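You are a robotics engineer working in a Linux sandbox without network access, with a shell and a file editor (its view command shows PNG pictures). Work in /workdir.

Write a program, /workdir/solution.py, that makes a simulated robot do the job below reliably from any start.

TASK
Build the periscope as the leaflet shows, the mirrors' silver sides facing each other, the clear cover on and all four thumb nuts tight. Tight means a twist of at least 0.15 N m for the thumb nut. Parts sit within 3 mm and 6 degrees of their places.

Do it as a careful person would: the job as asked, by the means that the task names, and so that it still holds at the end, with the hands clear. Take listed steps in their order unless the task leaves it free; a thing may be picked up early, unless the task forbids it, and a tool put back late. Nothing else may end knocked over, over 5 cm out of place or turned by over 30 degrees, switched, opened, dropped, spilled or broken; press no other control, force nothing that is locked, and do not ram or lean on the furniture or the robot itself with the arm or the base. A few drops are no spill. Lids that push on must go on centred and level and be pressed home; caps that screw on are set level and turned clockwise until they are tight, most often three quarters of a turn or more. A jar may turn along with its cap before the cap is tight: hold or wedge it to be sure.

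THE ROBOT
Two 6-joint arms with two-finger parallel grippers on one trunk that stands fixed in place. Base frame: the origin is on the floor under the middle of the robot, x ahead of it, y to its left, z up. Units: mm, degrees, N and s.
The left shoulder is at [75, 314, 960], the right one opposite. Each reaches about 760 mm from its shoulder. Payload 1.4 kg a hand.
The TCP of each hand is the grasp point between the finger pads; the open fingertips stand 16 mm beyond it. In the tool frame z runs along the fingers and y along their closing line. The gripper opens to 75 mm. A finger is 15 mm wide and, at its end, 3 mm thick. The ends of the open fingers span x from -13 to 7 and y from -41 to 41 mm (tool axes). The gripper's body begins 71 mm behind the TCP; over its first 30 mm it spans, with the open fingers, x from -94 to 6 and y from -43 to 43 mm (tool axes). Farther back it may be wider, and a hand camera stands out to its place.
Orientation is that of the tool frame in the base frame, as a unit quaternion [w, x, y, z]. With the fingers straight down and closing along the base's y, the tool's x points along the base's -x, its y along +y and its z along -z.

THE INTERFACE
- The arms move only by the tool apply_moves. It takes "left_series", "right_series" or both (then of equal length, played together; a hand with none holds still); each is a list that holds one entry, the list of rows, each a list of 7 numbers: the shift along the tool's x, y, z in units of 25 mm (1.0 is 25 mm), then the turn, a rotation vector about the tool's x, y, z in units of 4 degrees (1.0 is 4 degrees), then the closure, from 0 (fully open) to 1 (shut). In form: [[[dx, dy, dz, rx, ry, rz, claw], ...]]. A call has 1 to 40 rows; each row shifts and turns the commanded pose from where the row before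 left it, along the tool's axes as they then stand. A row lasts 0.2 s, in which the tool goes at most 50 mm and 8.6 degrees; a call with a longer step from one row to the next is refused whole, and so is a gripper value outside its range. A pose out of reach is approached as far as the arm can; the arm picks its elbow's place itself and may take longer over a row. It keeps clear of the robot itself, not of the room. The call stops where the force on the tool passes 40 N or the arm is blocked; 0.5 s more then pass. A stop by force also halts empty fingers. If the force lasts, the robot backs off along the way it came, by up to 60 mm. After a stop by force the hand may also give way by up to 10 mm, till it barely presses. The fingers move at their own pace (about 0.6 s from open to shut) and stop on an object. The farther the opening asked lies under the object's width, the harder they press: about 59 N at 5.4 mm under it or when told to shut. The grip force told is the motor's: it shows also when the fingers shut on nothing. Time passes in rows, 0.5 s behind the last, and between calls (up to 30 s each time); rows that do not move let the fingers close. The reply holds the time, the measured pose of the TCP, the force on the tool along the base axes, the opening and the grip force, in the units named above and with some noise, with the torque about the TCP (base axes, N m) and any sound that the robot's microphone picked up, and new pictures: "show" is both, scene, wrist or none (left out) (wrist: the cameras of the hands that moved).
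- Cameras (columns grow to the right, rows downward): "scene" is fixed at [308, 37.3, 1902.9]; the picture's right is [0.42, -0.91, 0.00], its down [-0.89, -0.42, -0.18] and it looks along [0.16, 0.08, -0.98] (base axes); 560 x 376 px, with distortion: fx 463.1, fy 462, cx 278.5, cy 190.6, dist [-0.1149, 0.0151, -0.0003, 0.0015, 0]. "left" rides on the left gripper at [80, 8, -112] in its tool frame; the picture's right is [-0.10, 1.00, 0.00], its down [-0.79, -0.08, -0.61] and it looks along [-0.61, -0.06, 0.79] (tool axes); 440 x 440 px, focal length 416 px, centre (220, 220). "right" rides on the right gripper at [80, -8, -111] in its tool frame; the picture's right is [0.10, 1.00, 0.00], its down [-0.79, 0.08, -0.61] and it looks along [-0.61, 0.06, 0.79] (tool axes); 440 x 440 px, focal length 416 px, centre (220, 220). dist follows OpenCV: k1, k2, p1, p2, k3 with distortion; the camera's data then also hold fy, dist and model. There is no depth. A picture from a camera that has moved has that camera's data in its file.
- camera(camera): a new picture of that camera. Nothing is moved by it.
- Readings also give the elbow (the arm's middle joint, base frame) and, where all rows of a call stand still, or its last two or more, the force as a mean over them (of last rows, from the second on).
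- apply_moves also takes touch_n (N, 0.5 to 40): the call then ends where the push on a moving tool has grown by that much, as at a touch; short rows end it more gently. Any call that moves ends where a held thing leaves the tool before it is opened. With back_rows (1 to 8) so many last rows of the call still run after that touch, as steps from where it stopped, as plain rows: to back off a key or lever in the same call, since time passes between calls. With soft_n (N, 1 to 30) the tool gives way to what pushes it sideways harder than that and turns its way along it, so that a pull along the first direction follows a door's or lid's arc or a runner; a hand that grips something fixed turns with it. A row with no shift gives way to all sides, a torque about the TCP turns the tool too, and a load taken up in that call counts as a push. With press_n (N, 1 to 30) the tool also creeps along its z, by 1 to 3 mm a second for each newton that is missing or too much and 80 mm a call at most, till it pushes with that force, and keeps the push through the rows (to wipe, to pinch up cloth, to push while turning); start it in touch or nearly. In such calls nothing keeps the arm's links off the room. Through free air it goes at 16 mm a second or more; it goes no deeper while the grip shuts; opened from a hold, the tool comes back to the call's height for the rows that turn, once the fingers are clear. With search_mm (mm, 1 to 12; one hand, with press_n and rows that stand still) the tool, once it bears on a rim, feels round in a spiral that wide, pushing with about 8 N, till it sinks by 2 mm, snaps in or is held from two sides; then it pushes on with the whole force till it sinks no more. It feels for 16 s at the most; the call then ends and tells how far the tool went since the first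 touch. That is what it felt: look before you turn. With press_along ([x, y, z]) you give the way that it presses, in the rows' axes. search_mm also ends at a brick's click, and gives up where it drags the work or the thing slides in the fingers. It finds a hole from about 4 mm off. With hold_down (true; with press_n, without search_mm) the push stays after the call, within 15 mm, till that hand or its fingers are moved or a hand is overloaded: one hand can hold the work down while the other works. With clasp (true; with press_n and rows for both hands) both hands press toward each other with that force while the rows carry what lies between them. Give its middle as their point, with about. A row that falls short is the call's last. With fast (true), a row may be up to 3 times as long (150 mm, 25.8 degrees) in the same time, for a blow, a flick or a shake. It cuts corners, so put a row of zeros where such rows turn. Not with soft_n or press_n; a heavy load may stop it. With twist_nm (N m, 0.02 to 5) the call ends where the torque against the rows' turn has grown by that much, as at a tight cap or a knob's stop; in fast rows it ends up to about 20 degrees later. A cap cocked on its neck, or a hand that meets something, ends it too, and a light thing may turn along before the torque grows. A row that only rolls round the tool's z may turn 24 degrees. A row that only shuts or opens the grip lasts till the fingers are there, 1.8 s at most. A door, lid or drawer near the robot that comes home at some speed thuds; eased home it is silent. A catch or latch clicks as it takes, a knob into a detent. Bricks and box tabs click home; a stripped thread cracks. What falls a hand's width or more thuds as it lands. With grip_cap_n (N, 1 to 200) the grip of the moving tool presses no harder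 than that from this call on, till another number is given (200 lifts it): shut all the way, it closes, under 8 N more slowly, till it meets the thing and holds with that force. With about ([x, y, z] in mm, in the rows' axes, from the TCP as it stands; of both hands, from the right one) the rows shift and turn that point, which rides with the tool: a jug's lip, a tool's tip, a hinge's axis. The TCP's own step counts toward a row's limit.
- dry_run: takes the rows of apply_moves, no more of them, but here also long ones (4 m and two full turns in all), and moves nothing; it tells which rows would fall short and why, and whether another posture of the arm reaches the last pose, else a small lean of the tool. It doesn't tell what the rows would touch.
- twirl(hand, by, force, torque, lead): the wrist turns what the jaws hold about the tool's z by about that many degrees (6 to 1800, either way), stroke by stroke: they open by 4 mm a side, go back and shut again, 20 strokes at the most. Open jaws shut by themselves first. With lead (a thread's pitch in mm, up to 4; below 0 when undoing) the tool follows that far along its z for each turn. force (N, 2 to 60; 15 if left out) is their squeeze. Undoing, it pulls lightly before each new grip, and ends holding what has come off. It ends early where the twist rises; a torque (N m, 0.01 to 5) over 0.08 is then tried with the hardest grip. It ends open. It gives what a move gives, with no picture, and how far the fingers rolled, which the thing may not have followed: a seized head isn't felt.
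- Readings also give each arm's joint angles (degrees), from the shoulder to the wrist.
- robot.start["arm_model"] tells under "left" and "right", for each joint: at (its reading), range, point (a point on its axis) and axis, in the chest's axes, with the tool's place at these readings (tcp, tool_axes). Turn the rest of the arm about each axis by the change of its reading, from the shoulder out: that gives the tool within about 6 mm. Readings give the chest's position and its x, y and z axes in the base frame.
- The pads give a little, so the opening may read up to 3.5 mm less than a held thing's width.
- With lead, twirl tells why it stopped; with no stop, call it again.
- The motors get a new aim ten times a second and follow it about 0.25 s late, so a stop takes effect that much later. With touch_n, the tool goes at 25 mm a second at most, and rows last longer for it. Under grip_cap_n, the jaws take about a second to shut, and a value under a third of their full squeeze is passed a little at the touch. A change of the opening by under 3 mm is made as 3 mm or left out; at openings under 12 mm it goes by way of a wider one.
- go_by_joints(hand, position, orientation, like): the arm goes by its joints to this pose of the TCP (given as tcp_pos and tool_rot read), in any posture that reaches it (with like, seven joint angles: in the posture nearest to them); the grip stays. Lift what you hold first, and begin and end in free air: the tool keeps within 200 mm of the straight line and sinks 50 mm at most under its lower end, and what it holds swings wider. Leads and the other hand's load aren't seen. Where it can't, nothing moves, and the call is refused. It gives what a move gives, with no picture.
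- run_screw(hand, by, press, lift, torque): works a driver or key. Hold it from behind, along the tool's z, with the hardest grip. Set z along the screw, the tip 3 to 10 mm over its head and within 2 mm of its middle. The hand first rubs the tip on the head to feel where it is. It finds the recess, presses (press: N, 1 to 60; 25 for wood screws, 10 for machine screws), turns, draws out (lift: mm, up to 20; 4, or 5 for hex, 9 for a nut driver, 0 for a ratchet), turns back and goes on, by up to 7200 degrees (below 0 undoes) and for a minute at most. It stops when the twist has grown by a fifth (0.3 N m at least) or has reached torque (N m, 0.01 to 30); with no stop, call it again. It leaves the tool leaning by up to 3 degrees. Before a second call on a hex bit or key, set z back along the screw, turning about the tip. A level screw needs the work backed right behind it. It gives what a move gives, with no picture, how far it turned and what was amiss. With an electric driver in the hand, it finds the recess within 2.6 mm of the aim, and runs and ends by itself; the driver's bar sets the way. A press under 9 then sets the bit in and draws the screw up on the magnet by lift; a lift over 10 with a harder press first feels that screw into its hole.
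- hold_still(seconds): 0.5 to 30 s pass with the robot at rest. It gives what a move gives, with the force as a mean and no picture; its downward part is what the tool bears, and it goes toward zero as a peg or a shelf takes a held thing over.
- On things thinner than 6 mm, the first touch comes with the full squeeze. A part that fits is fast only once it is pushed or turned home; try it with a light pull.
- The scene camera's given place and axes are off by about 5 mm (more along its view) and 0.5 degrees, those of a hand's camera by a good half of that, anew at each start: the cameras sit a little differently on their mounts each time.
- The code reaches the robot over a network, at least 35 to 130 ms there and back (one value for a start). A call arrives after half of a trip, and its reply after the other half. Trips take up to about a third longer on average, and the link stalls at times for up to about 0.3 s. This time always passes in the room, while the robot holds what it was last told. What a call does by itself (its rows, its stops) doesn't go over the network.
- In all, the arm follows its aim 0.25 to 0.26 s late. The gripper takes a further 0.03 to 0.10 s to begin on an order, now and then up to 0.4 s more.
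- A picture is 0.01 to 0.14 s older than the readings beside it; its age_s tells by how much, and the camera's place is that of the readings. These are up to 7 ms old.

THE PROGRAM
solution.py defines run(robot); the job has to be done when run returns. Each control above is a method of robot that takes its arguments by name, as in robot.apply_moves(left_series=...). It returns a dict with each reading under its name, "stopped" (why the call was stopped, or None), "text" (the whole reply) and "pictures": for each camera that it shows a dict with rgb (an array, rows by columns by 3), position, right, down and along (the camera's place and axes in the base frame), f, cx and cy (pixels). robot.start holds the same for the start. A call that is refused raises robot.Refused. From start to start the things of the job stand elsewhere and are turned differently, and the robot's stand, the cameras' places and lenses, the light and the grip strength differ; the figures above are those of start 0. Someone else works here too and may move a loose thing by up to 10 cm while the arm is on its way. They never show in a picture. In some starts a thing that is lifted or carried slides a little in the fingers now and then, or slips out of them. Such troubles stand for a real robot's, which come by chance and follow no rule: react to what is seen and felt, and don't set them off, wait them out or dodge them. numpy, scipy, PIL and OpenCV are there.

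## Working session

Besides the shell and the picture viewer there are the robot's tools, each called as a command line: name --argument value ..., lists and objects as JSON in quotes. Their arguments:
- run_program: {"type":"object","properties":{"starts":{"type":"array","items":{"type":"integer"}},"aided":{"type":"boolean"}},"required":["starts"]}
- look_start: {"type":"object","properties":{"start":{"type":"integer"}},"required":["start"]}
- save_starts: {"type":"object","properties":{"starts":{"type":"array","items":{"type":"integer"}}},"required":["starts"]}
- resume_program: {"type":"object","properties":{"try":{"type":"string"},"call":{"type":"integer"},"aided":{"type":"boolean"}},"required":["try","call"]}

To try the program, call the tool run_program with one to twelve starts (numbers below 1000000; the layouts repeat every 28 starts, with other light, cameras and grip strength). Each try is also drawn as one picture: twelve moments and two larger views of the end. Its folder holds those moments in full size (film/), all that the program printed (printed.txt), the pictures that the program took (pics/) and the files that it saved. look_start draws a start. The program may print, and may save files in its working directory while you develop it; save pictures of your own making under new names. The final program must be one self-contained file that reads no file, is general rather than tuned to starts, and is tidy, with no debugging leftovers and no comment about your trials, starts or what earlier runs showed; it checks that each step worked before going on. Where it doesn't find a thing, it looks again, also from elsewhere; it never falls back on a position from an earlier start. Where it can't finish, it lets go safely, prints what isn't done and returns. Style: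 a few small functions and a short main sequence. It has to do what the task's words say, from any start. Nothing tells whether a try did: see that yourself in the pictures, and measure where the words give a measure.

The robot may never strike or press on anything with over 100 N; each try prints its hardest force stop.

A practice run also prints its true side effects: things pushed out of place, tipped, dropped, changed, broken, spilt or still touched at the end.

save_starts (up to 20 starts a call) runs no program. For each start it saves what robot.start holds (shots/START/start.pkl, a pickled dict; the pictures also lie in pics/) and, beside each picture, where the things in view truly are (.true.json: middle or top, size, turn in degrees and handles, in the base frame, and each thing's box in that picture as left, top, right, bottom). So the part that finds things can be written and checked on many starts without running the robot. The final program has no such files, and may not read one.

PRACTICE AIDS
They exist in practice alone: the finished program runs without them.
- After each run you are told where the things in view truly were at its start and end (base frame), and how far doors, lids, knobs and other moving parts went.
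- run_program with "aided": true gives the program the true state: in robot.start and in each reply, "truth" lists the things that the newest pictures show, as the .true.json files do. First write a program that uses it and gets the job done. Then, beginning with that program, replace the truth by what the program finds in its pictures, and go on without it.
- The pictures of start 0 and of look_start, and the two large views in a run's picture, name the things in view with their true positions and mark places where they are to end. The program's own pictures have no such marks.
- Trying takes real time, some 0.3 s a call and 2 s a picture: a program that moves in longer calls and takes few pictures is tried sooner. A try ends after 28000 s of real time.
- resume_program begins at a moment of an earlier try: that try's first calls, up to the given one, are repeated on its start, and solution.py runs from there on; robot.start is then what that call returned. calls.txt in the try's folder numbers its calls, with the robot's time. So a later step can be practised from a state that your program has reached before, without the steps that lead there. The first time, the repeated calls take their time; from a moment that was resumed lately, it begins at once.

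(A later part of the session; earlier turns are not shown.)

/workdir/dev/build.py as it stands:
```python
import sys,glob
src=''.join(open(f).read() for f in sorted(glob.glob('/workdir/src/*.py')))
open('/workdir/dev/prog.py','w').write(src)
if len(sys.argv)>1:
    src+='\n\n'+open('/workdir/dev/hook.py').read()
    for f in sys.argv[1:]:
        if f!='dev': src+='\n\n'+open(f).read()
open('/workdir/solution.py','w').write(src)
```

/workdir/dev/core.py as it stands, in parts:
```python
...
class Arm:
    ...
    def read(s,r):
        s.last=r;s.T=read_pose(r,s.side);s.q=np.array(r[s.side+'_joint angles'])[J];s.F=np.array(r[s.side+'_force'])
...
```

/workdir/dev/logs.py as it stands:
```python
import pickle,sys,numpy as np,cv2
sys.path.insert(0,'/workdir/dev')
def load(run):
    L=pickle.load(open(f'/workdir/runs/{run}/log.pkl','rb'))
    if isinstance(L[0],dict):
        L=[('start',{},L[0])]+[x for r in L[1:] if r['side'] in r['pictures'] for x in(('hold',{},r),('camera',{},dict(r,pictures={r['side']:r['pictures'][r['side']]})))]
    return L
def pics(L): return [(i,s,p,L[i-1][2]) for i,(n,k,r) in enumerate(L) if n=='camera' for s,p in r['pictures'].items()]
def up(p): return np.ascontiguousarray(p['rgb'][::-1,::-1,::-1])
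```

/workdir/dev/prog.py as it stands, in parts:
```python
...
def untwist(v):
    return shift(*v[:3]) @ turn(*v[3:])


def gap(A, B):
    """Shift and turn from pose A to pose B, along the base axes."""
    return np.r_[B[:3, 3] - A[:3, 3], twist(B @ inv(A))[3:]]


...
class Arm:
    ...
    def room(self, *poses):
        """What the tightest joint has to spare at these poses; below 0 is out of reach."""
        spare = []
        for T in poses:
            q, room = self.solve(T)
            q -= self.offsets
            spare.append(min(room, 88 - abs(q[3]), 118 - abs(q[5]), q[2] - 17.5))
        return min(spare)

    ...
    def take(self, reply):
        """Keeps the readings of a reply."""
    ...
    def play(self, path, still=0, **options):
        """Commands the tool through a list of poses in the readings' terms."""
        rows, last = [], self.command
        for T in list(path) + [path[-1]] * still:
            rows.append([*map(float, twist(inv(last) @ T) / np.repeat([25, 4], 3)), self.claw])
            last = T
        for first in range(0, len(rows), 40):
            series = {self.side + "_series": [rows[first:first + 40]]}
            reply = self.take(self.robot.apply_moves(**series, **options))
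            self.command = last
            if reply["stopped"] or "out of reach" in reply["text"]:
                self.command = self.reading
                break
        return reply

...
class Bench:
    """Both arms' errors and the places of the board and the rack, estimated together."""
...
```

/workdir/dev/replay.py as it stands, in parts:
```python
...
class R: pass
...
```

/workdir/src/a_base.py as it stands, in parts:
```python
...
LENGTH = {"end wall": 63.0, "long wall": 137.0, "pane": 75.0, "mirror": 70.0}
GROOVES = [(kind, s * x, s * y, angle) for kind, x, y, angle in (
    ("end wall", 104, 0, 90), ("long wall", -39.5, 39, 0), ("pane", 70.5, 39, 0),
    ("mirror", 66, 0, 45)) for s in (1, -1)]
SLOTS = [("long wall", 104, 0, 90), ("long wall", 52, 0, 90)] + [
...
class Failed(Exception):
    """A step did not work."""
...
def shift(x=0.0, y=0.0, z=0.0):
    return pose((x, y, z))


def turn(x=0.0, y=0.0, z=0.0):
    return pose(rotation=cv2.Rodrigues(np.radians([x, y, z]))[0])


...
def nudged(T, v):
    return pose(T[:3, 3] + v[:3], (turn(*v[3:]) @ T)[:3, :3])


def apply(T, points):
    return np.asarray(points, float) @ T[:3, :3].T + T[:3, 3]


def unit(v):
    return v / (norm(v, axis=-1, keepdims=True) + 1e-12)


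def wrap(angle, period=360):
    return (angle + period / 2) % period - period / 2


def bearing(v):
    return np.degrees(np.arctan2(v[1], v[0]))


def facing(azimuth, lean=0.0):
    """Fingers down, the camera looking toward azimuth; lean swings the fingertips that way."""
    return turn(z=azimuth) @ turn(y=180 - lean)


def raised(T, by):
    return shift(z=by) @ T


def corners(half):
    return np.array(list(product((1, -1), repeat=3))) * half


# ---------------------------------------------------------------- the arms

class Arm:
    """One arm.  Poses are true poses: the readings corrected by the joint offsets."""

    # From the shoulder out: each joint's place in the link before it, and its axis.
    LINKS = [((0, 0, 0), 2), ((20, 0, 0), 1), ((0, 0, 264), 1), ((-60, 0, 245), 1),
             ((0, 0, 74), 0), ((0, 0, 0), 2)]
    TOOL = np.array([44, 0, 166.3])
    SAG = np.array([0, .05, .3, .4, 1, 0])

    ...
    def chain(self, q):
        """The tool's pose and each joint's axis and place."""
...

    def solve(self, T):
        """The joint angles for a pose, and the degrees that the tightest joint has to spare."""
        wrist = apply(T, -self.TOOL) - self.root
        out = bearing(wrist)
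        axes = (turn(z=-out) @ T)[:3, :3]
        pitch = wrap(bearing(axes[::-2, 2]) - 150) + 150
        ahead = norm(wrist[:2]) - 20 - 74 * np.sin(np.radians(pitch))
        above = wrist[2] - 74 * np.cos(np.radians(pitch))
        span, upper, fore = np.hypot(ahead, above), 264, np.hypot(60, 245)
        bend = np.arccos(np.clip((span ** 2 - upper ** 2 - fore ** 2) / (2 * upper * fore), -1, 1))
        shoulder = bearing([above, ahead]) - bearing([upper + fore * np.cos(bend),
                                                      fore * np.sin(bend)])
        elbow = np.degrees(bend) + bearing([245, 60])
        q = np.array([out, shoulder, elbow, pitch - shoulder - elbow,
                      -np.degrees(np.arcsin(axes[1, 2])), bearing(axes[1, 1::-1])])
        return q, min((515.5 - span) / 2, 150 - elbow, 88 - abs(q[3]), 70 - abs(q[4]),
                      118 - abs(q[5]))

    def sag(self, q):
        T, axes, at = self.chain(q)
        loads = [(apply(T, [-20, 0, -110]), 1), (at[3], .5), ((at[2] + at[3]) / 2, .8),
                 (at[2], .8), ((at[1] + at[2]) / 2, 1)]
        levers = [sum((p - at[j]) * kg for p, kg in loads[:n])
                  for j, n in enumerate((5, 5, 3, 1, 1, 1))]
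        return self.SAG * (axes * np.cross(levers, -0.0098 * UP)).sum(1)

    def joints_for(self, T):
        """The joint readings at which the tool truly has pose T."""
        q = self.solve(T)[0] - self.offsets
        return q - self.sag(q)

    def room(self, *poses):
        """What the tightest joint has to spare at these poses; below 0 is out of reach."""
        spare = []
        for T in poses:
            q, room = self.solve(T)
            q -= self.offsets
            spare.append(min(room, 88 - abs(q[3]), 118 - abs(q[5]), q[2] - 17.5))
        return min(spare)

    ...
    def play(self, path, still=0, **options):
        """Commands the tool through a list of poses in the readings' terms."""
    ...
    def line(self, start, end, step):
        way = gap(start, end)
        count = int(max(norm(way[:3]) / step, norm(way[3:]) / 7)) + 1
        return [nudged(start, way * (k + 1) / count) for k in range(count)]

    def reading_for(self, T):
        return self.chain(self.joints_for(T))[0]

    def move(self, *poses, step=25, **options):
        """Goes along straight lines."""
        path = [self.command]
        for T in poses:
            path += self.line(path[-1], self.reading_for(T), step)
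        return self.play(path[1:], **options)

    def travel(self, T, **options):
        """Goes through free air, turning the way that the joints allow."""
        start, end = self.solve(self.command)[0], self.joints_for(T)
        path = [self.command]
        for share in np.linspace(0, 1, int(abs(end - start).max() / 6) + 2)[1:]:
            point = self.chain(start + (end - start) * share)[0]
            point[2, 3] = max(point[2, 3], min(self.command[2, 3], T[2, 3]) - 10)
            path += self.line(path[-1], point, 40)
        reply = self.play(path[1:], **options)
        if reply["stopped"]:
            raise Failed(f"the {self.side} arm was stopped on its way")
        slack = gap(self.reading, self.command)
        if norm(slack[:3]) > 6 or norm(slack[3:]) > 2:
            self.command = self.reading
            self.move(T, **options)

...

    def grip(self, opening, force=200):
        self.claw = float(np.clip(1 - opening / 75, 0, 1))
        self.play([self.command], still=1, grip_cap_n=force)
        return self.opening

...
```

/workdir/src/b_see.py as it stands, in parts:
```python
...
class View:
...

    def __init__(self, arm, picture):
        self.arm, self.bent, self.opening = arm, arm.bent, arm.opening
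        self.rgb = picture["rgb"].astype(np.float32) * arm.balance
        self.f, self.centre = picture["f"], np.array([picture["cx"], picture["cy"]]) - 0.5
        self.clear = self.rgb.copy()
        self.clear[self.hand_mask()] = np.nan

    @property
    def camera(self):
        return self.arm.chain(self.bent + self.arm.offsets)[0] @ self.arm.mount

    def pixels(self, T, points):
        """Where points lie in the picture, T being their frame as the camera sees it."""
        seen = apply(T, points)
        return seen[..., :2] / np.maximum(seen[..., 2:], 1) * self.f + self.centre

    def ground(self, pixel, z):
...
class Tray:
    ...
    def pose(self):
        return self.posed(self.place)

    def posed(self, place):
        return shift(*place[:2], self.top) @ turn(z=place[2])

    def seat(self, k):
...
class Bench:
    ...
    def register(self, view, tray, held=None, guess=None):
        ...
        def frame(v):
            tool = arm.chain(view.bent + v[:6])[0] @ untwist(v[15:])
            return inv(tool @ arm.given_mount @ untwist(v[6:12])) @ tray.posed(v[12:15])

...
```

run_program --starts '[7]'

```text
start 7: the program ran to its end; ended at 147 s after 61 calls; force stops 0; side effects: none; picture: runs/012_start7/film.png
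truly, at the start (base frame, mm): grooved periscope board middle [503.0, 10.0, 782.0], turned 96.0 degrees; long wall middle [553.0, 288.0, 776.0], turned -90.0 degrees; long wall middle [501.0, 288.0, 776.0], turned -90.0 degrees; end wall middle [449.0, 340.0, 776.0], turned -90.0 degrees; end wall middle [449.0, 236.0, 776.0], turned -90.0 degrees; window pane middle [397.0, 340.0, 776.0], turned -90.0 degrees; window pane middle [397.0, 236.0, 776.0], turned -90.0 degrees; red-backed mirror middle [345.0, 340.0, 776.0], turned -90.0 degrees; red-backed mirror middle [345.0, 236.0, 776.0], turned -90.0 degrees; periscope cover middle [421.0, -241.0, 768.0], turned 6.0 degrees; thumb nut middle [428.0, -395.0, 749.0], turned -129.0 degrees; thumb nut middle [418.0, -346.0, 761.0], turned -143.0 degrees; thumb nut middle [360.0, -357.0, 761.0], turned -173.0 degrees; thumb nut middle [323.0, -414.0, 753.0], turned 8.0 degrees; cover board middle [425.0, -277.0, 746.0], turned -84.0 degrees; wall rack middle [449.0, 288.0, 748.0], turned -90.0 degrees
truly, at the end (base frame, mm): grooved periscope board middle [503.0, 10.0, 782.0], turned 96.0 degrees; long wall middle [553.0, 288.0, 776.0], turned -90.0 degrees; long wall middle [501.0, 288.0, 776.0], turned -90.0 degrees; end wall middle [449.0, 340.0, 776.0], turned -90.0 degrees; end wall middle [449.0, 236.0, 776.0], turned -90.0 degrees; window pane middle [397.0, 340.0, 776.0], turned -90.0 degrees; window pane middle [397.0, 236.0, 776.0], turned -90.0 degrees; red-backed mirror middle [345.0, 340.0, 776.0], turned -90.0 degrees; red-backed mirror middle [345.0, 236.0, 776.0], turned -90.0 degrees; periscope cover middle [421.0, -241.0, 768.0], turned 6.0 degrees; thumb nut middle [428.0, -395.0, 749.0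], turned -129.0 degrees; thumb nut middle [418.0, -346.0, 761.0], turned -143.0 degrees; thumb nut middle [360.0, -357.0, 761.0], turned -173.0 degrees; thumb nut middle [323.0, -414.0, 753.0], turned 8.0 degrees; cover board middle [425.0, -277.0, 746.0], turned -84.0 degrees; rag tub middle [749.0, -499.0, 775.0], turned -90.0 degrees
```

```bash
cd /workdir; cat runs/012_start7/dbg.txt | cut -c1-200
```

```text
[0] [ 296.5 -152.9  980.9] [0.0, -0.002, 1.0, 0.003]
[1] start [ 0.    0.2   0.    0.   -0.    0.11] [ 0.05  0.03 -0.03  0.01 -0.   -0.07]
[2] there [-0.1   0.5   0.5   0.29 -0.3  -0.55] [-0.05 -0.41  0.5  -0.47 -0.15  0.5 ]
[3]   ! dry_run {} None ['every row is in reach']
[3] every row is in reach
[4] from [1. 0. 0.] [-0.1  -0.9  -0.7   0.09  0.13  0.15] [-0.14  0.01  0.17 -0.08 -0.14 -0.29]
[5] from [0. 1. 0.] [-1.4   0.2  -0.4   0.09  0.13 -0.3 ] [ 0.01 -0.21  0.45 -0.15 -0.14  0.31]
[6] from [0. 0. 1.] [ 0.1   0.7   2.    0.27 -0.19 -0.19] [-0.01 -0.26 -0.07  0.06 -0.17  0.18]
[7] from [-1. -0. -0.] [ 0.3   0.6   0.2   0.31 -0.41 -0.19] [-0.01 -0.42  0.56 -0.64 -0.13  0.18]
[8] from [-0. -1. -0.] [ 0.4  -0.1   0.6   0.42 -0.39  0.17] [-0.11 -0.5   0.59 -0.62 -0.24 -0.27]
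[9] from [-0. -0. -1.] [ 0.2   0.   -1.9   0.23  0.04  0.15] [-0.08  0.05  0.35 -0.44 -0.22 -0.23]
[10] hold [ 0.4   0.1  -1.7   0.25 -0.07  0.15] [-0.07 -0.02  0.4  -0.54 -0.2  -0.22]
[13] stroke [ 0.6  -0.3   0.1   0.04 -0.23 -0.3 ] [-0.08 -0.14  0.16 -0.25  0.05  0.22]
[16] stroke [ 0.8   1.2   0.2   0.15 -0.21 -0.19] [ 0.06  0.03 -0.13 -0.14 -0.06  0.25]
[19] stroke [-0.5  -0.3   0.6   0.15 -0.21 -0.3 ] [-0.07 -0.44  0.54 -0.35 -0.06  0.24]
[22] stroke [ 0.5   0.4   0.5   0.06 -0.34 -0.55] [-0.   -0.23  0.2  -0.31  0.08  0.54]
[25] stroke [ 0.   -0.5   1.1   0.23  0.04 -0.3 ] [-0.18 -0.13 -0.04  0.12 -0.22  0.13]
[28] stroke [ 0.5  -0.2   0.7   0.15 -0.21 -0.19] [-0.09 -0.19  0.12 -0.17 -0.06  0.1 ]
[31] stroke [-0.2   0.6   0.1   0.02 -0.11 -0.55] [ 0.04 -0.12  0.15 -0.15  0.03  0.59]
[34] stroke [ 0.3  -0.1   0.1   0.13 -0.09 -0.55] [-0.12 -0.1   0.11 -0.15 -0.09  0.43]
[36] grip [ 0.4  -0.4   0.1   0.13 -0.09 -0.08] [-0.11 -0.1   0.11 -0.15 -0.09 -0.03]
[38] grip [ 0.4  -0.1   0.2   0.15 -0.21 -0.08] [-0.06 -0.19  0.23 -0.28 -0.06  0.01]
[40] grip [ 0.3  -0.1   0.2   0.15 -0.21 -0.08] [-0.06 -0.22  0.27 -0.3  -0.06  0.02]
[41] joints [ 0.3  -0.1   0.2   0.13 -0.09 -0.08] [-0.07 -0.09  0.09 -0.13 -0.09  0.01]
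[42] from [1. 0. 0.] [-0.5  -1.3  -1.    0.07  0.25  0.04] [-0.19  0.    0.26 -0.06 -0.16 -0.23]
[43] from [0. 1. 0.] [-0.7   0.3  -0.1   0.07  0.25 -0.42] [-0.03  0.08 -0.07  0.19 -0.16  0.38]
[44] from [0. 0. 1.] [ 0.1   0.6   1.8   0.13 -0.09 -0.3 ] [ 0.   -0.12 -0.24  0.22 -0.09  0.31]
[45] from [-1. -0. -0.] [ 0.   -0.1   0.6   0.29 -0.3  -0.3 ] [-0.1  -0.45  0.53 -0.47 -0.15  0.2 ]
[46] from [-0. -1. -0.] [-0.6   0.   -0.2   0.29 -0.3   0.15] [-0.01 -0.55  0.89 -0.72 -0.15 -0.16]
[47] from [-0. -0. -1.] [-0.4  -0.6  -2.5   0.13 -0.09  0.04] [-0.08 -0.23  0.92 -0.83 -0.09 -0.12]
[48] dither [1. 0. 0.] [-0.3  -0.5  -0.3   0.11  0.02  0.04] [-0.09 -0.14  0.29 -0.18 -0.11 -0.12]
[49] dither [0. 1. 0.] [ 0.1  -0.3  -0.9   0.09  0.13 -0.19] [-0.11  0.11  0.03 -0.06 -0.14  0.08]
[50] dither [-1. -0. -0.] [ 0.2   1.    0.2   0.15 -0.21 -0.19] [ 0.07 -0.13  0.13 -0.25 -0.06  0.26]
[51] dither [-0. -1. -0.] [-0.3  -0.1  -0.4   0.15 -0.21  0.04] [-0.02 -0.34  0.61 -0.52 -0.06 -0.05]
[52] joints 1 [-1.4  -1.   -1.5  -0.76  0.33 -0.3 ] [0.14 0.26 0.01 0.32 0.57 0.44]
[53] joints -1 [-0.6   0.7   1.1   0.25 -0.07  0.28] [ 0.07 -0.28  0.18 -0.06 -0.2  -0.21]
[54] joints 1 [-1.5   0.1  -2.4  -0.85  0.2  -0.3 ] [0.33 0.28 0.17 0.06 0.71 0.63]
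[55] joints -1 [-0.6   0.    0.7   0.25 -0.07  0.28] [-0.02 -0.33  0.36 -0.19 -0.2  -0.3 ]
[57] joints 1 [-0.6  -1.2  -0.1  -0.11  0.34 -0.46] [-0.25  0.21 -0.16  0.29  0.11  0.21]
[58] joints -1 [ 1.4  -0.5   1.5   0.23 -0.46  0.34] [-0.18 -0.31 -0.11 -0.04 -0.23 -0.53]
[60] joints 1 [-0.9   0.6  -2.1  -0.32  0.48 -0.26] [ 0.17  0.53 -0.55  0.5   0.39  0.36]
[61] joints -1 [ 1.1   0.6   1.7   0.08 -0.33  0.35] [ 0.05 -0.2  -0.01 -0.12 -0.14 -0.28]
```

```bash
cd /workdir/dev; cat > f2.py <<'E'
from replay import *
run,side=sys.argv[1:3];a,z=int(sys.argv[3]),int(sys.argv[4])
L=load(run);r=R();r.start=L[0][2];b=Bench(r);A=getattr(b,side);cmd=A.reading
for i,(n,k,rep) in enumerate(L[1:],1):
    if n=='camera': continue
    A.take(rep)
    if n=='apply_moves' and side+'_series' in k:
        rows=k[side+'_series'][0];c0=cmd
        for row in rows: cmd=cmd@untwist(np.array(row[:6])*np.repeat([25,4],3))
        fl=rep['stopped'] or 'out of reach' in rep['text']
        if a<=i<=z and (len(rows)>1 or fl): print(i,len(rows),'d',gap(c0,cmd)[[0,1,2,5]].round(),'lag',gap(cmd,A.reading).round(1),A.opening,[x for x in k if 'series' not in x],'RESET' if fl else '')
        if fl: cmd=A.reading
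E
python f2.py 010_start7 right 0 86; python f2.py 006_start12 left 0 100
```

```text
1 3 d [34. 23. 10. 20.] lag [-1.6  0.6  0.6  0.   0.1 -0.4] 75.1 [] 
6 9 d [   0. -130.    1.   35.] lag [-2.   0.5 -1.1 -0.1  0.1 -0.3] 75.1 [] 
9 7 d [ 90. 100.   1.   6.] lag [-4.3 -8.4  1.5  0.5 -0.5 -0.2] 75.1 [] RESET
12 8 d [  -9. -195. -181.  -11.] lag [-3.3 -0.5 -0.7 -0.2  0.5 -0.3] 75.1 [] 
15 12 d [ -9.  23.  -0. -70.] lag [-1.8 -0.5  0.1 -0.4 -0.1  0.5] 75.1 [] 
18 2 d [ 21.  -8. -13.  -0.] lag [-1.6 -0.3 -0.4 -0.4 -0.  -0.2] 44.9 [] 
25 3 d [ -2.  -0. -27.  -0.] lag [-3.1 -1.4  1.3 -0.4  0.4  0.1] 44.9 [] 
33 2 d [-0.  0.  0.  0.] lag [-1.4 -1.1 -0.7 -0.6  0.3 -0.2] 24.8 ['grip_cap_n'] 
34 5 d [ -1.  -1. 110.  -0.] lag [-2.6 -0.3 -4.1  0.1  0.5 -0.1] 24.8 [] 
37 8 d [ 51. 237.  -6.  40.] lag [-1.1 -0.8 -1.3  0.  -0.2 -0.6] 24.8 [] 
40 2 d [ -1.  -2. -28.   0.] lag [ 0.2  0.5  0.2 -0.2  0.3 -0.5] 24.8 [] 
57 6 d [-0. -0. -9. -0.] lag [-1.  -1.3  0.7 -0.4  0.3 -0.2] 24.8 [] 
58 2 d [-0. -0.  0. -0.] lag [-1.6 -1.4 -0.2 -0.5  0.3 -0.2] 37.7 ['grip_cap_n'] 
59 21 d [-1. -1. -4. 72.] lag [-3.1 -1.3 -3.7 -0.4  0.5 -0.2] 37.7 [] 
64 2 d [ 0. -0.  0.  0.] lag [-1.5 -0.7 -1.4 -0.3  0.1 -0.1] 24.5 ['grip_cap_n'] 
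65 21 d [  -3.   -1.   -4. -140.] lag [ 0.7 -2.4  0.3 -0.7 -0.4  0.2] 24.5 ['twist_nm'] 
66 2 d [ 0. -0.  0.  0.] lag [-0.1 -3.  -0.4 -0.7 -0.5  0.4] 36.4 ['grip_cap_n'] 
67 22 d [  1.  -0.   0. 140.] lag [-2.6 -0.6 -3.3 -0.3  0.5 -0.5] 36.4 [] 
68 2 d [ 0.  0.  0. -0.] lag [-1.7 -0.8 -2.6 -0.3  0.3 -0.3] 25.2 ['grip_cap_n'] 
69 21 d [  -1.    0.   -0. -140.] lag [-3.6 -1.1 -3.5 -0.6  0.3  0.2] 25.2 ['twist_nm'] 
70 2 d [0. 0. 0. 0.] lag [-2.9 -1.  -2.9 -0.6  0.3  0.3] 36.0 ['grip_cap_n'] 
71 21 d [  1.  -0.   0. 140.] lag [-3.1 -0.1 -4.2 -0.4  0.5 -0.7] 36.0 [] 
72 2 d [ 0.  0.  0. -0.] lag [-2.9 -1.1 -2.4 -0.3  0.5 -0.3] 25.2 ['grip_cap_n'] 
73 21 d [  -1.    0.   -0. -140.] lag [-1.8  1.9 -3.5 -0.1  0.1  0.2] 24.8 ['twist_nm'] 
74 2 d [0. 0. 0. 0.] lag [-2.1  2.7 -3.6  0.   0.1  0.2] 36.0 ['grip_cap_n'] 
75 21 d [  1.  -0.   0. 140.] lag [-2.4 -0.6 -2.4 -0.3  0.3 -0.5] 36.0 [] 
80 2 d [-0.  0.  0. -0.] lag [-1.6 -0.8 -2.1 -0.4  0.2 -0.4] 24.5 ['grip_cap_n'] 
81 22 d [  -3.    0.   -2. -140.] lag [-3.6  0.2 -2.1 -0.3  0.6  1. ] 24.5 ['twist_nm'] 
82 2 d [-0.  0.  0. -0.] lag [-3.9  0.7 -2.6 -0.4  0.5  0.5] 35.4 ['grip_cap_n'] 
83 22 d [  1.  -0.   0. 140.] lag [-3.7  0.3 -3.9 -0.4  0.3 -0.7] 35.4 [] 
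84 2 d [ 0.  0.  0. -0.] lag [-3.   0.6 -1.9 -0.3  0.4 -0.3] 25.2 ['grip_cap_n'] 
85 21 d [  -1.    0.   -0. -140.] lag [-2.3  0.9 -2.9  0.1  0.   0.2] 25.2 ['twist_nm'] 
86 2 d [0. 0. 0. 0.] lag [-2.5  1.3 -3.2  0.  -0.1  0.4] 36.0 ['grip_cap_n'] 
2 3 d [-33.  95.  15.   0.] lag [ 1.6  0.9 -0.9  0.2 -0.1  0.5] 75.0 [] 
5 6 d [  21. -164.   -6.  -20.] lag [-0.6 -0.1  0.1 -0.1  0.1 -0.2] 75.0 [] 
8 10 d [ -4. 132.   1. -38.] lag [-0.  -0.3 -0.3  0.2  0.2  0.2] 75.0 [] 
11 17 d [  38. -272.   -1.   70.] lag [ -3.  198.2  20.2  -1.5   1.6 -49.3] 75.0 [] RESET
14 12 d [  98.   97. -123.  -56.] lag [-1.7 -0.7 -0.1 -0.1 -0.3  0.5] 34.2 [] 
17 7 d [ -3.   1. -88.   0.] lag [-1.4 -0.8  1.1 -0.  -0.3  0.4] 34.2 [] 
20 2 d [0. 0. 0. 0.] lag [-0.8 -0.8 -1.2 -0.  -0.   0.2] 7.0 ['grip_cap_n'] 
21 6 d [-0. -1. 85.  0.] lag [-1.6 -0.2 -3.1 -0.   0.2  0.1] 7.0 [] 
22 21 d [  -8. -166.    1.  108.] lag [-0.3  1.4 -0.2 -0.2 -0.   0.1] 7.0 [] 
26 4 d [ -1.  -2. -51.  -0.] lag [-0.9  0.8  1.3 -0.1 -0.3 -0. ] 7.0 [] 
31 3 d [ 0.  0. -7. -0.] lag [-1.1  0.5  0.5 -0.  -0.   0.1] 7.0 [] 
32 3 d [ 0.  0. -8. -0.] lag [-0.8  0.1  1.3 -0.  -0.   0.1] 7.0 [] 
33 2 d [ 0.  0.  0. -0.] lag [-0.6  0.2  1.  -0.1 -0.1  0.1] 15.0 ['grip_cap_n'] 
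34 7 d [-0.  0. 87.  0.] lag [-1.3  0.4 -2.3 -0.1  0.1 -0.1] 15.0 [] 
37 23 d [  62.  216.    0. -107.] lag [-1.4  0.9 -1.2  0.3  0.   0.7] 34.1 [] 
40 7 d [ -3.  -0. -87.   0.] lag [-2.1  0.8  2.3  0.1 -0.1  0.3] 34.1 [] 
44 2 d [ 0.  0.  0. -0.] lag [-1.4  1.1 -2.3 -0.1  0.2  0.3] 7.2 ['grip_cap_n'] 
45 7 d [-0.  2. 86.  0.] lag [-1.9  0.  -3.8 -0.1  0.1 -0.1] 7.0 [] 
46 9 d [   4. -261.   -2.   19.] lag [-1.5  0.1  0.5 -0.2  0.5 -0.5] 7.0 [] 
50 4 d [ -0.  -0. -51.   0.] lag [-0.8 -0.1  2.1 -0.2  0.5 -0.1] 7.0 [] 
62 3 d [ 0.  0. -7.  0.] lag [-1.1  0.3  2.4  0.1  0.1  0.3] 7.0 [] 
63 3 d [ 0. -0. -8.  0.] lag [-1.6  0.5  1.6  0.1  0.1  0.3] 7.0 [] 
64 2 d [0. 0. 0. 0.] lag [-1.3  0.2  0.8  0.1  0.2  0.3] 15.0 ['grip_cap_n'] 
65 7 d [-1.  1. 88.  0.] lag [-0.8 -0.  -3.   0.   0.2  0.1] 15.0 [] 
68 40 d [ 45. 254.   3. 161.] lag [-3.  -0.3 -1.5 -0.1  0.1 -0.2] 34.1 [] 
71 7 d [ -0.   2. -85.  -0.] lag [-1.6 -0.8  1.5 -0.2 -0.   0.2] 34.1 [] 
75 2 d [ 0. -0.  0. -0.] lag [-1.9  0.5 -1.1 -0.2 -0.1  0.2] 7.0 ['grip_cap_n'] 
76 6 d [-2. -0. 85.  0.] lag [-1.3  1.8 -1.6 -0.  -0.2  0.3] 7.0 [] 
77 40 d [ -94. -353.   -3. -161.] lag [-0.1  2.  -1.4  0.3  0.2  0.8] 7.0 [] 
81 4 d [ -0.  -2. -50.   0.] lag [-0.7  0.8  1.9  0.5  0.   0.5] 7.0 [] 
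98 3 d [ 0.  0. -7. -0.] lag [-1.4  2.   3.6  0.2  0.2  1.1] 7.0 [] 
99 3 d [ 0. -0. -8. -0.] lag [-1.3  1.6  9.2  0.2  0.1  1.1] 7.0 [] 
100 2 d [ 0.  0.  0. -0.] lag [-1.2  1.7 -0.1  0.6  0.4  0.5] 15.0 ['grip_cap_n'] 
```

```bash
cd /workdir
python - <<'E'
s=open('src/a_base.py').read()
s=s.replace('''GROOVES = [(kind, s * x, s * y, angle) for kind, x, y, angle in (
    ("end wall", 104, 0, 90), ("long wall", -39.5, 39, 0), ("pane", 70.5, 39, 0),
    ("mirror", 66, 0, 45)) for s in (1, -1)]''','''# In the leaflet's order.  A mirror's silver side is to face along its groove's y.
GROOVES = [(kind, s * x, s * y, angle + 90 - 90 * s) for kind, x, y, angle in (
    ("end wall", 104, 0, 90), ("long wall", -39.5, 39, 0), ("pane", 70.5, 39, 180),
    ("mirror", 66, 0, 45)) for s in (1, -1)]''')
s=s.replace('''def apply(T, points):
    return np.asarray(points, float) @ T[:3, :3].T + T[:3, 3]
''','''def apply(T, points):
    """Points moved by a pose, or a list of them by each pose of an array."""
    origin = T[:3, 3] if T.ndim == 2 else T[..., None, :3, 3]
    return np.asarray(points, float) @ T[..., :3, :3].swapaxes(-1, -2) + origin


def level(place, z):
    """The pose at height z for a place (x, y, yaw), or for an array of places."""
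    x, y, yaw = np.moveaxis(np.asarray(place, float), -1, 0)
    c, s, o = np.cos(np.radians(yaw)), np.sin(np.radians(yaw)), 0 * x
    rows = [[c, -s, o, x], [s, c, o, y], [o, o, o + 1, o + z], [o, o, o, o + 1]]
    return np.moveaxis(np.array(rows), (0, 1), (-2, -1))
''')
s=s.replace('''def corners(half):
    return np.array(list(product((1, -1), repeat=3))) * half
''','''def corners(half):
    return np.array(list(product((1, -1), repeat=3))) * half


def clearance(points, blocks):
    """How far lists of points keep from blocks: (pose of the top, half sizes, rounding)."""
    least = np.full(points.shape[:-2], np.inf)
    for T, half, rounding in blocks:
        local = apply(inv(T), points)
        beyond = abs(local[..., :2]) - half[:2]
        aside = norm(np.maximum(beyond, 0), axis=-1) + np.minimum(beyond.max(-1), 0) - rounding
        least = np.minimum(least, np.maximum(aside, local[..., 2]).min(-1))
    return least
''')
a=s.index('    def solve(self, T)');b=s.index('    def sag(self')
s=s[:a]+'''    def solve(self, T):
        """The joint angles for a pose or an array of poses, and the span from shoulder to wrist."""
        axes = T[..., :3, :3]
        x, y, z = np.moveaxis(T[..., :3, 3] - axes @ self.TOOL - self.root, -1, 0)
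        out = bearing([x, y])
        axes = np.moveaxis(level(np.stack([x, y, -out], -1), 0)[..., :3, :3] @ axes, (-2, -1), (0, 1))
        pitch = wrap(bearing(axes[::-2, 2]) - 150) + 150
        ahead = np.hypot(x, y) - 20 - 74 * np.sin(np.radians(pitch))
        above = z - 74 * np.cos(np.radians(pitch))
        span, upper, fore = np.hypot(ahead, above), 264, np.hypot(60, 245)
        bend = np.arccos(np.clip((span ** 2 - upper ** 2 - fore ** 2) / (2 * upper * fore), -1, 1))
        shoulder = bearing([above, ahead]) - bearing([upper + fore * np.cos(bend),
                                                      fore * np.sin(bend)])
        elbow = np.degrees(bend) + bearing([245, 60])
        return np.stack([out, shoulder, elbow, pitch - shoulder - elbow,
                         -np.degrees(np.arcsin(axes[1, 2])), bearing(axes[1, 1::-1])], -1), span

'''+s[b:]
a=s.index('    def room(self');b=s.index('    @property\n    def pose')
s=s[:a]+'''    def room(self, *poses):
        """The degrees that the tightest joint has to spare at these poses (or arrays of them)."""
        q, span = self.solve(np.array(poses))
        _, _, elbow, pitch, yaw, roll = np.moveaxis(q - self.offsets, -1, 0)
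        return np.min([(515.5 - span) / 2, 150 - elbow, elbow - 17.5, 88 - abs(pitch),
                       70 - abs(yaw), 118 - abs(roll)], axis=(0, 1))

'''+s[b:]
a=s.index('    def travel(self');b=s.index('    def grip(self')
s=s[:a]+'''    def travel(self, T):
        """Goes through free air, turning the way that the joints allow."""
        self.follow()
        start, end = self.solve(self.command)[0], self.joints_for(T)
        lowest = min(self.command[2, 3], self.chain(end)[0][2, 3])
        path = [self.command]
        for share in np.linspace(0, 1, int(abs(end - start).max() / 6) + 2)[1:]:
            point = self.chain(start + (end - start) * share)[0]
            point[2, 3] = max(point[2, 3], lowest)
            path += self.line(path[-1], point, 40)
        if self.play(path[1:])["stopped"]:
            raise Failed(f"the {self.side} arm was stopped on its way")
        slack = gap(self.reading, path[-1])
        if norm(slack[:3]) > 6 or norm(slack[3:]) > 2:
            self.command = self.reading
            self.move(T)
        self.follow()

    def follow(self):
        """The robot's own command is never told, but a free hand rests close to it."""
        self.command = nudged(self.command, gap(self.command, self.reading) / 2)

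    def settle(self, T, within=0.3, tries=7):
        """Works the joints' friction out until the tool stands at T."""
        goal = self.reading_for(T)
        for _ in range(tries):
            miss = gap(self.reading, goal)
            if norm(miss[:2]) < within and abs(miss[2]) < 3 * within and norm(miss[3:]) < within:
                break
            self.play(self.line(self.command, nudged(self.command, miss * 0.8), 25))
        self.command = self.reading

'''+s[b:]
open('src/a_base.py','w').write(s)
s=open('src/b_see.py').read()
s=s.replace('''        return self.posed(self.place)

    def posed(self, place):
        return shift(*place[:2], self.top) @ turn(z=place[2])
''','''        return level(self.place, self.top)
''').replace("tray.posed(v[12:15])","level(v[12:15], tray.top)")
open('src/b_see.py','w').write(s)
E
python dev/build.py dev; cd dev; cat > t3.py <<'E'
from replay import *
import time
L=load('010_start7');r=R();r.start=L[0][2];b=Bench(r);A=b.right
T=shift(420,-200,800)@facing(30,12);q=A.solve(T)[0];print(q,gap(A.chain(q)[0],T),A.room(T,raised(T,50)))
Ts=level(np.random.rand(10000,3)*[600,-400,360],800)@facing(0,10);t=time.time();print(A.room(Ts,raised(Ts,50)).shape,time.time()-t)
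for lean in (0,10,20,30,40):
  for z in (760,800,850,900,950,990):
    o=[]
    for az in (0,45,90):
        d=np.arange(150,800,5);P=level(np.c_[60+d,-300+0*d,az+0*d],z)@facing(0,lean);ok=d[A.room(P)>1];o.append((int(ok.min()),int(ok.max())) if len(ok) else None)
    print(z,o,end=' | ')
  print('lean',lean)
E
python t3.py
```

```text
[ 15.84  31.44 106.29  30.62  -2.92 -13.86] [ 0.  0.  0. -0.  0. -0.] 42.88686021509979
(10000,) 0.006317615509033203
760 [(175, 485), (185, 495), (215, 530)] | 800 [(160, 480), (170, 495), (200, 525)] | 850 [(150, 470), (150, 480), (170, 510)] | 900 [(150, 450), (150, 460), (150, 490)] | 950 [(150, 410), (150, 420), (150, 450)] | 990 [(150, 360), (150, 370), (150, 400)] | lean 0
760 [(215, 525), (215, 530), (220, 530)] | 800 [(205, 520), (205, 525), (205, 525)] | 850 [(170, 510), (170, 510), (170, 515)] | 900 [(150, 495), (150, 495), (150, 490)] | 950 [(150, 470), (150, 470), (150, 450)] | 990 [(150, 440), (150, 430), (150, 400)] | lean 10
760 [(260, 570), (245, 560), (215, 530)] | 800 [(245, 565), (235, 555), (200, 525)] | 850 [(215, 555), (200, 540), (165, 510)] | 900 [(150, 540), (150, 525), (150, 485)] | 950 [(150, 515), (150, 505), (150, 445)] | 990 [(150, 495), (150, 480), (155, 390)] | lean 20
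760 [(305, 610), (275, 585), (205, 525)] | 800 [(290, 610), (260, 585), (190, 520)] | 850 [(265, 600), (230, 575), (155, 505)] | 900 [(210, 585), (165, 560), (150, 480)] | 950 [(150, 565), (150, 535), (150, 435)] | 990 [(150, 540), (150, 515), (195, 365)] | lean 30
760 [(345, 650), (300, 615), (190, 515)] | 800 [(335, 650), (290, 610), (190, 510)] | 850 [(315, 640), (260, 605), (190, 500)] | 900 [(275, 630), (205, 590), (190, 465)] | 950 [(150, 610), (150, 570), (190, 415)] | 990 [(150, 590), (150, 550), None] | lean 40
```

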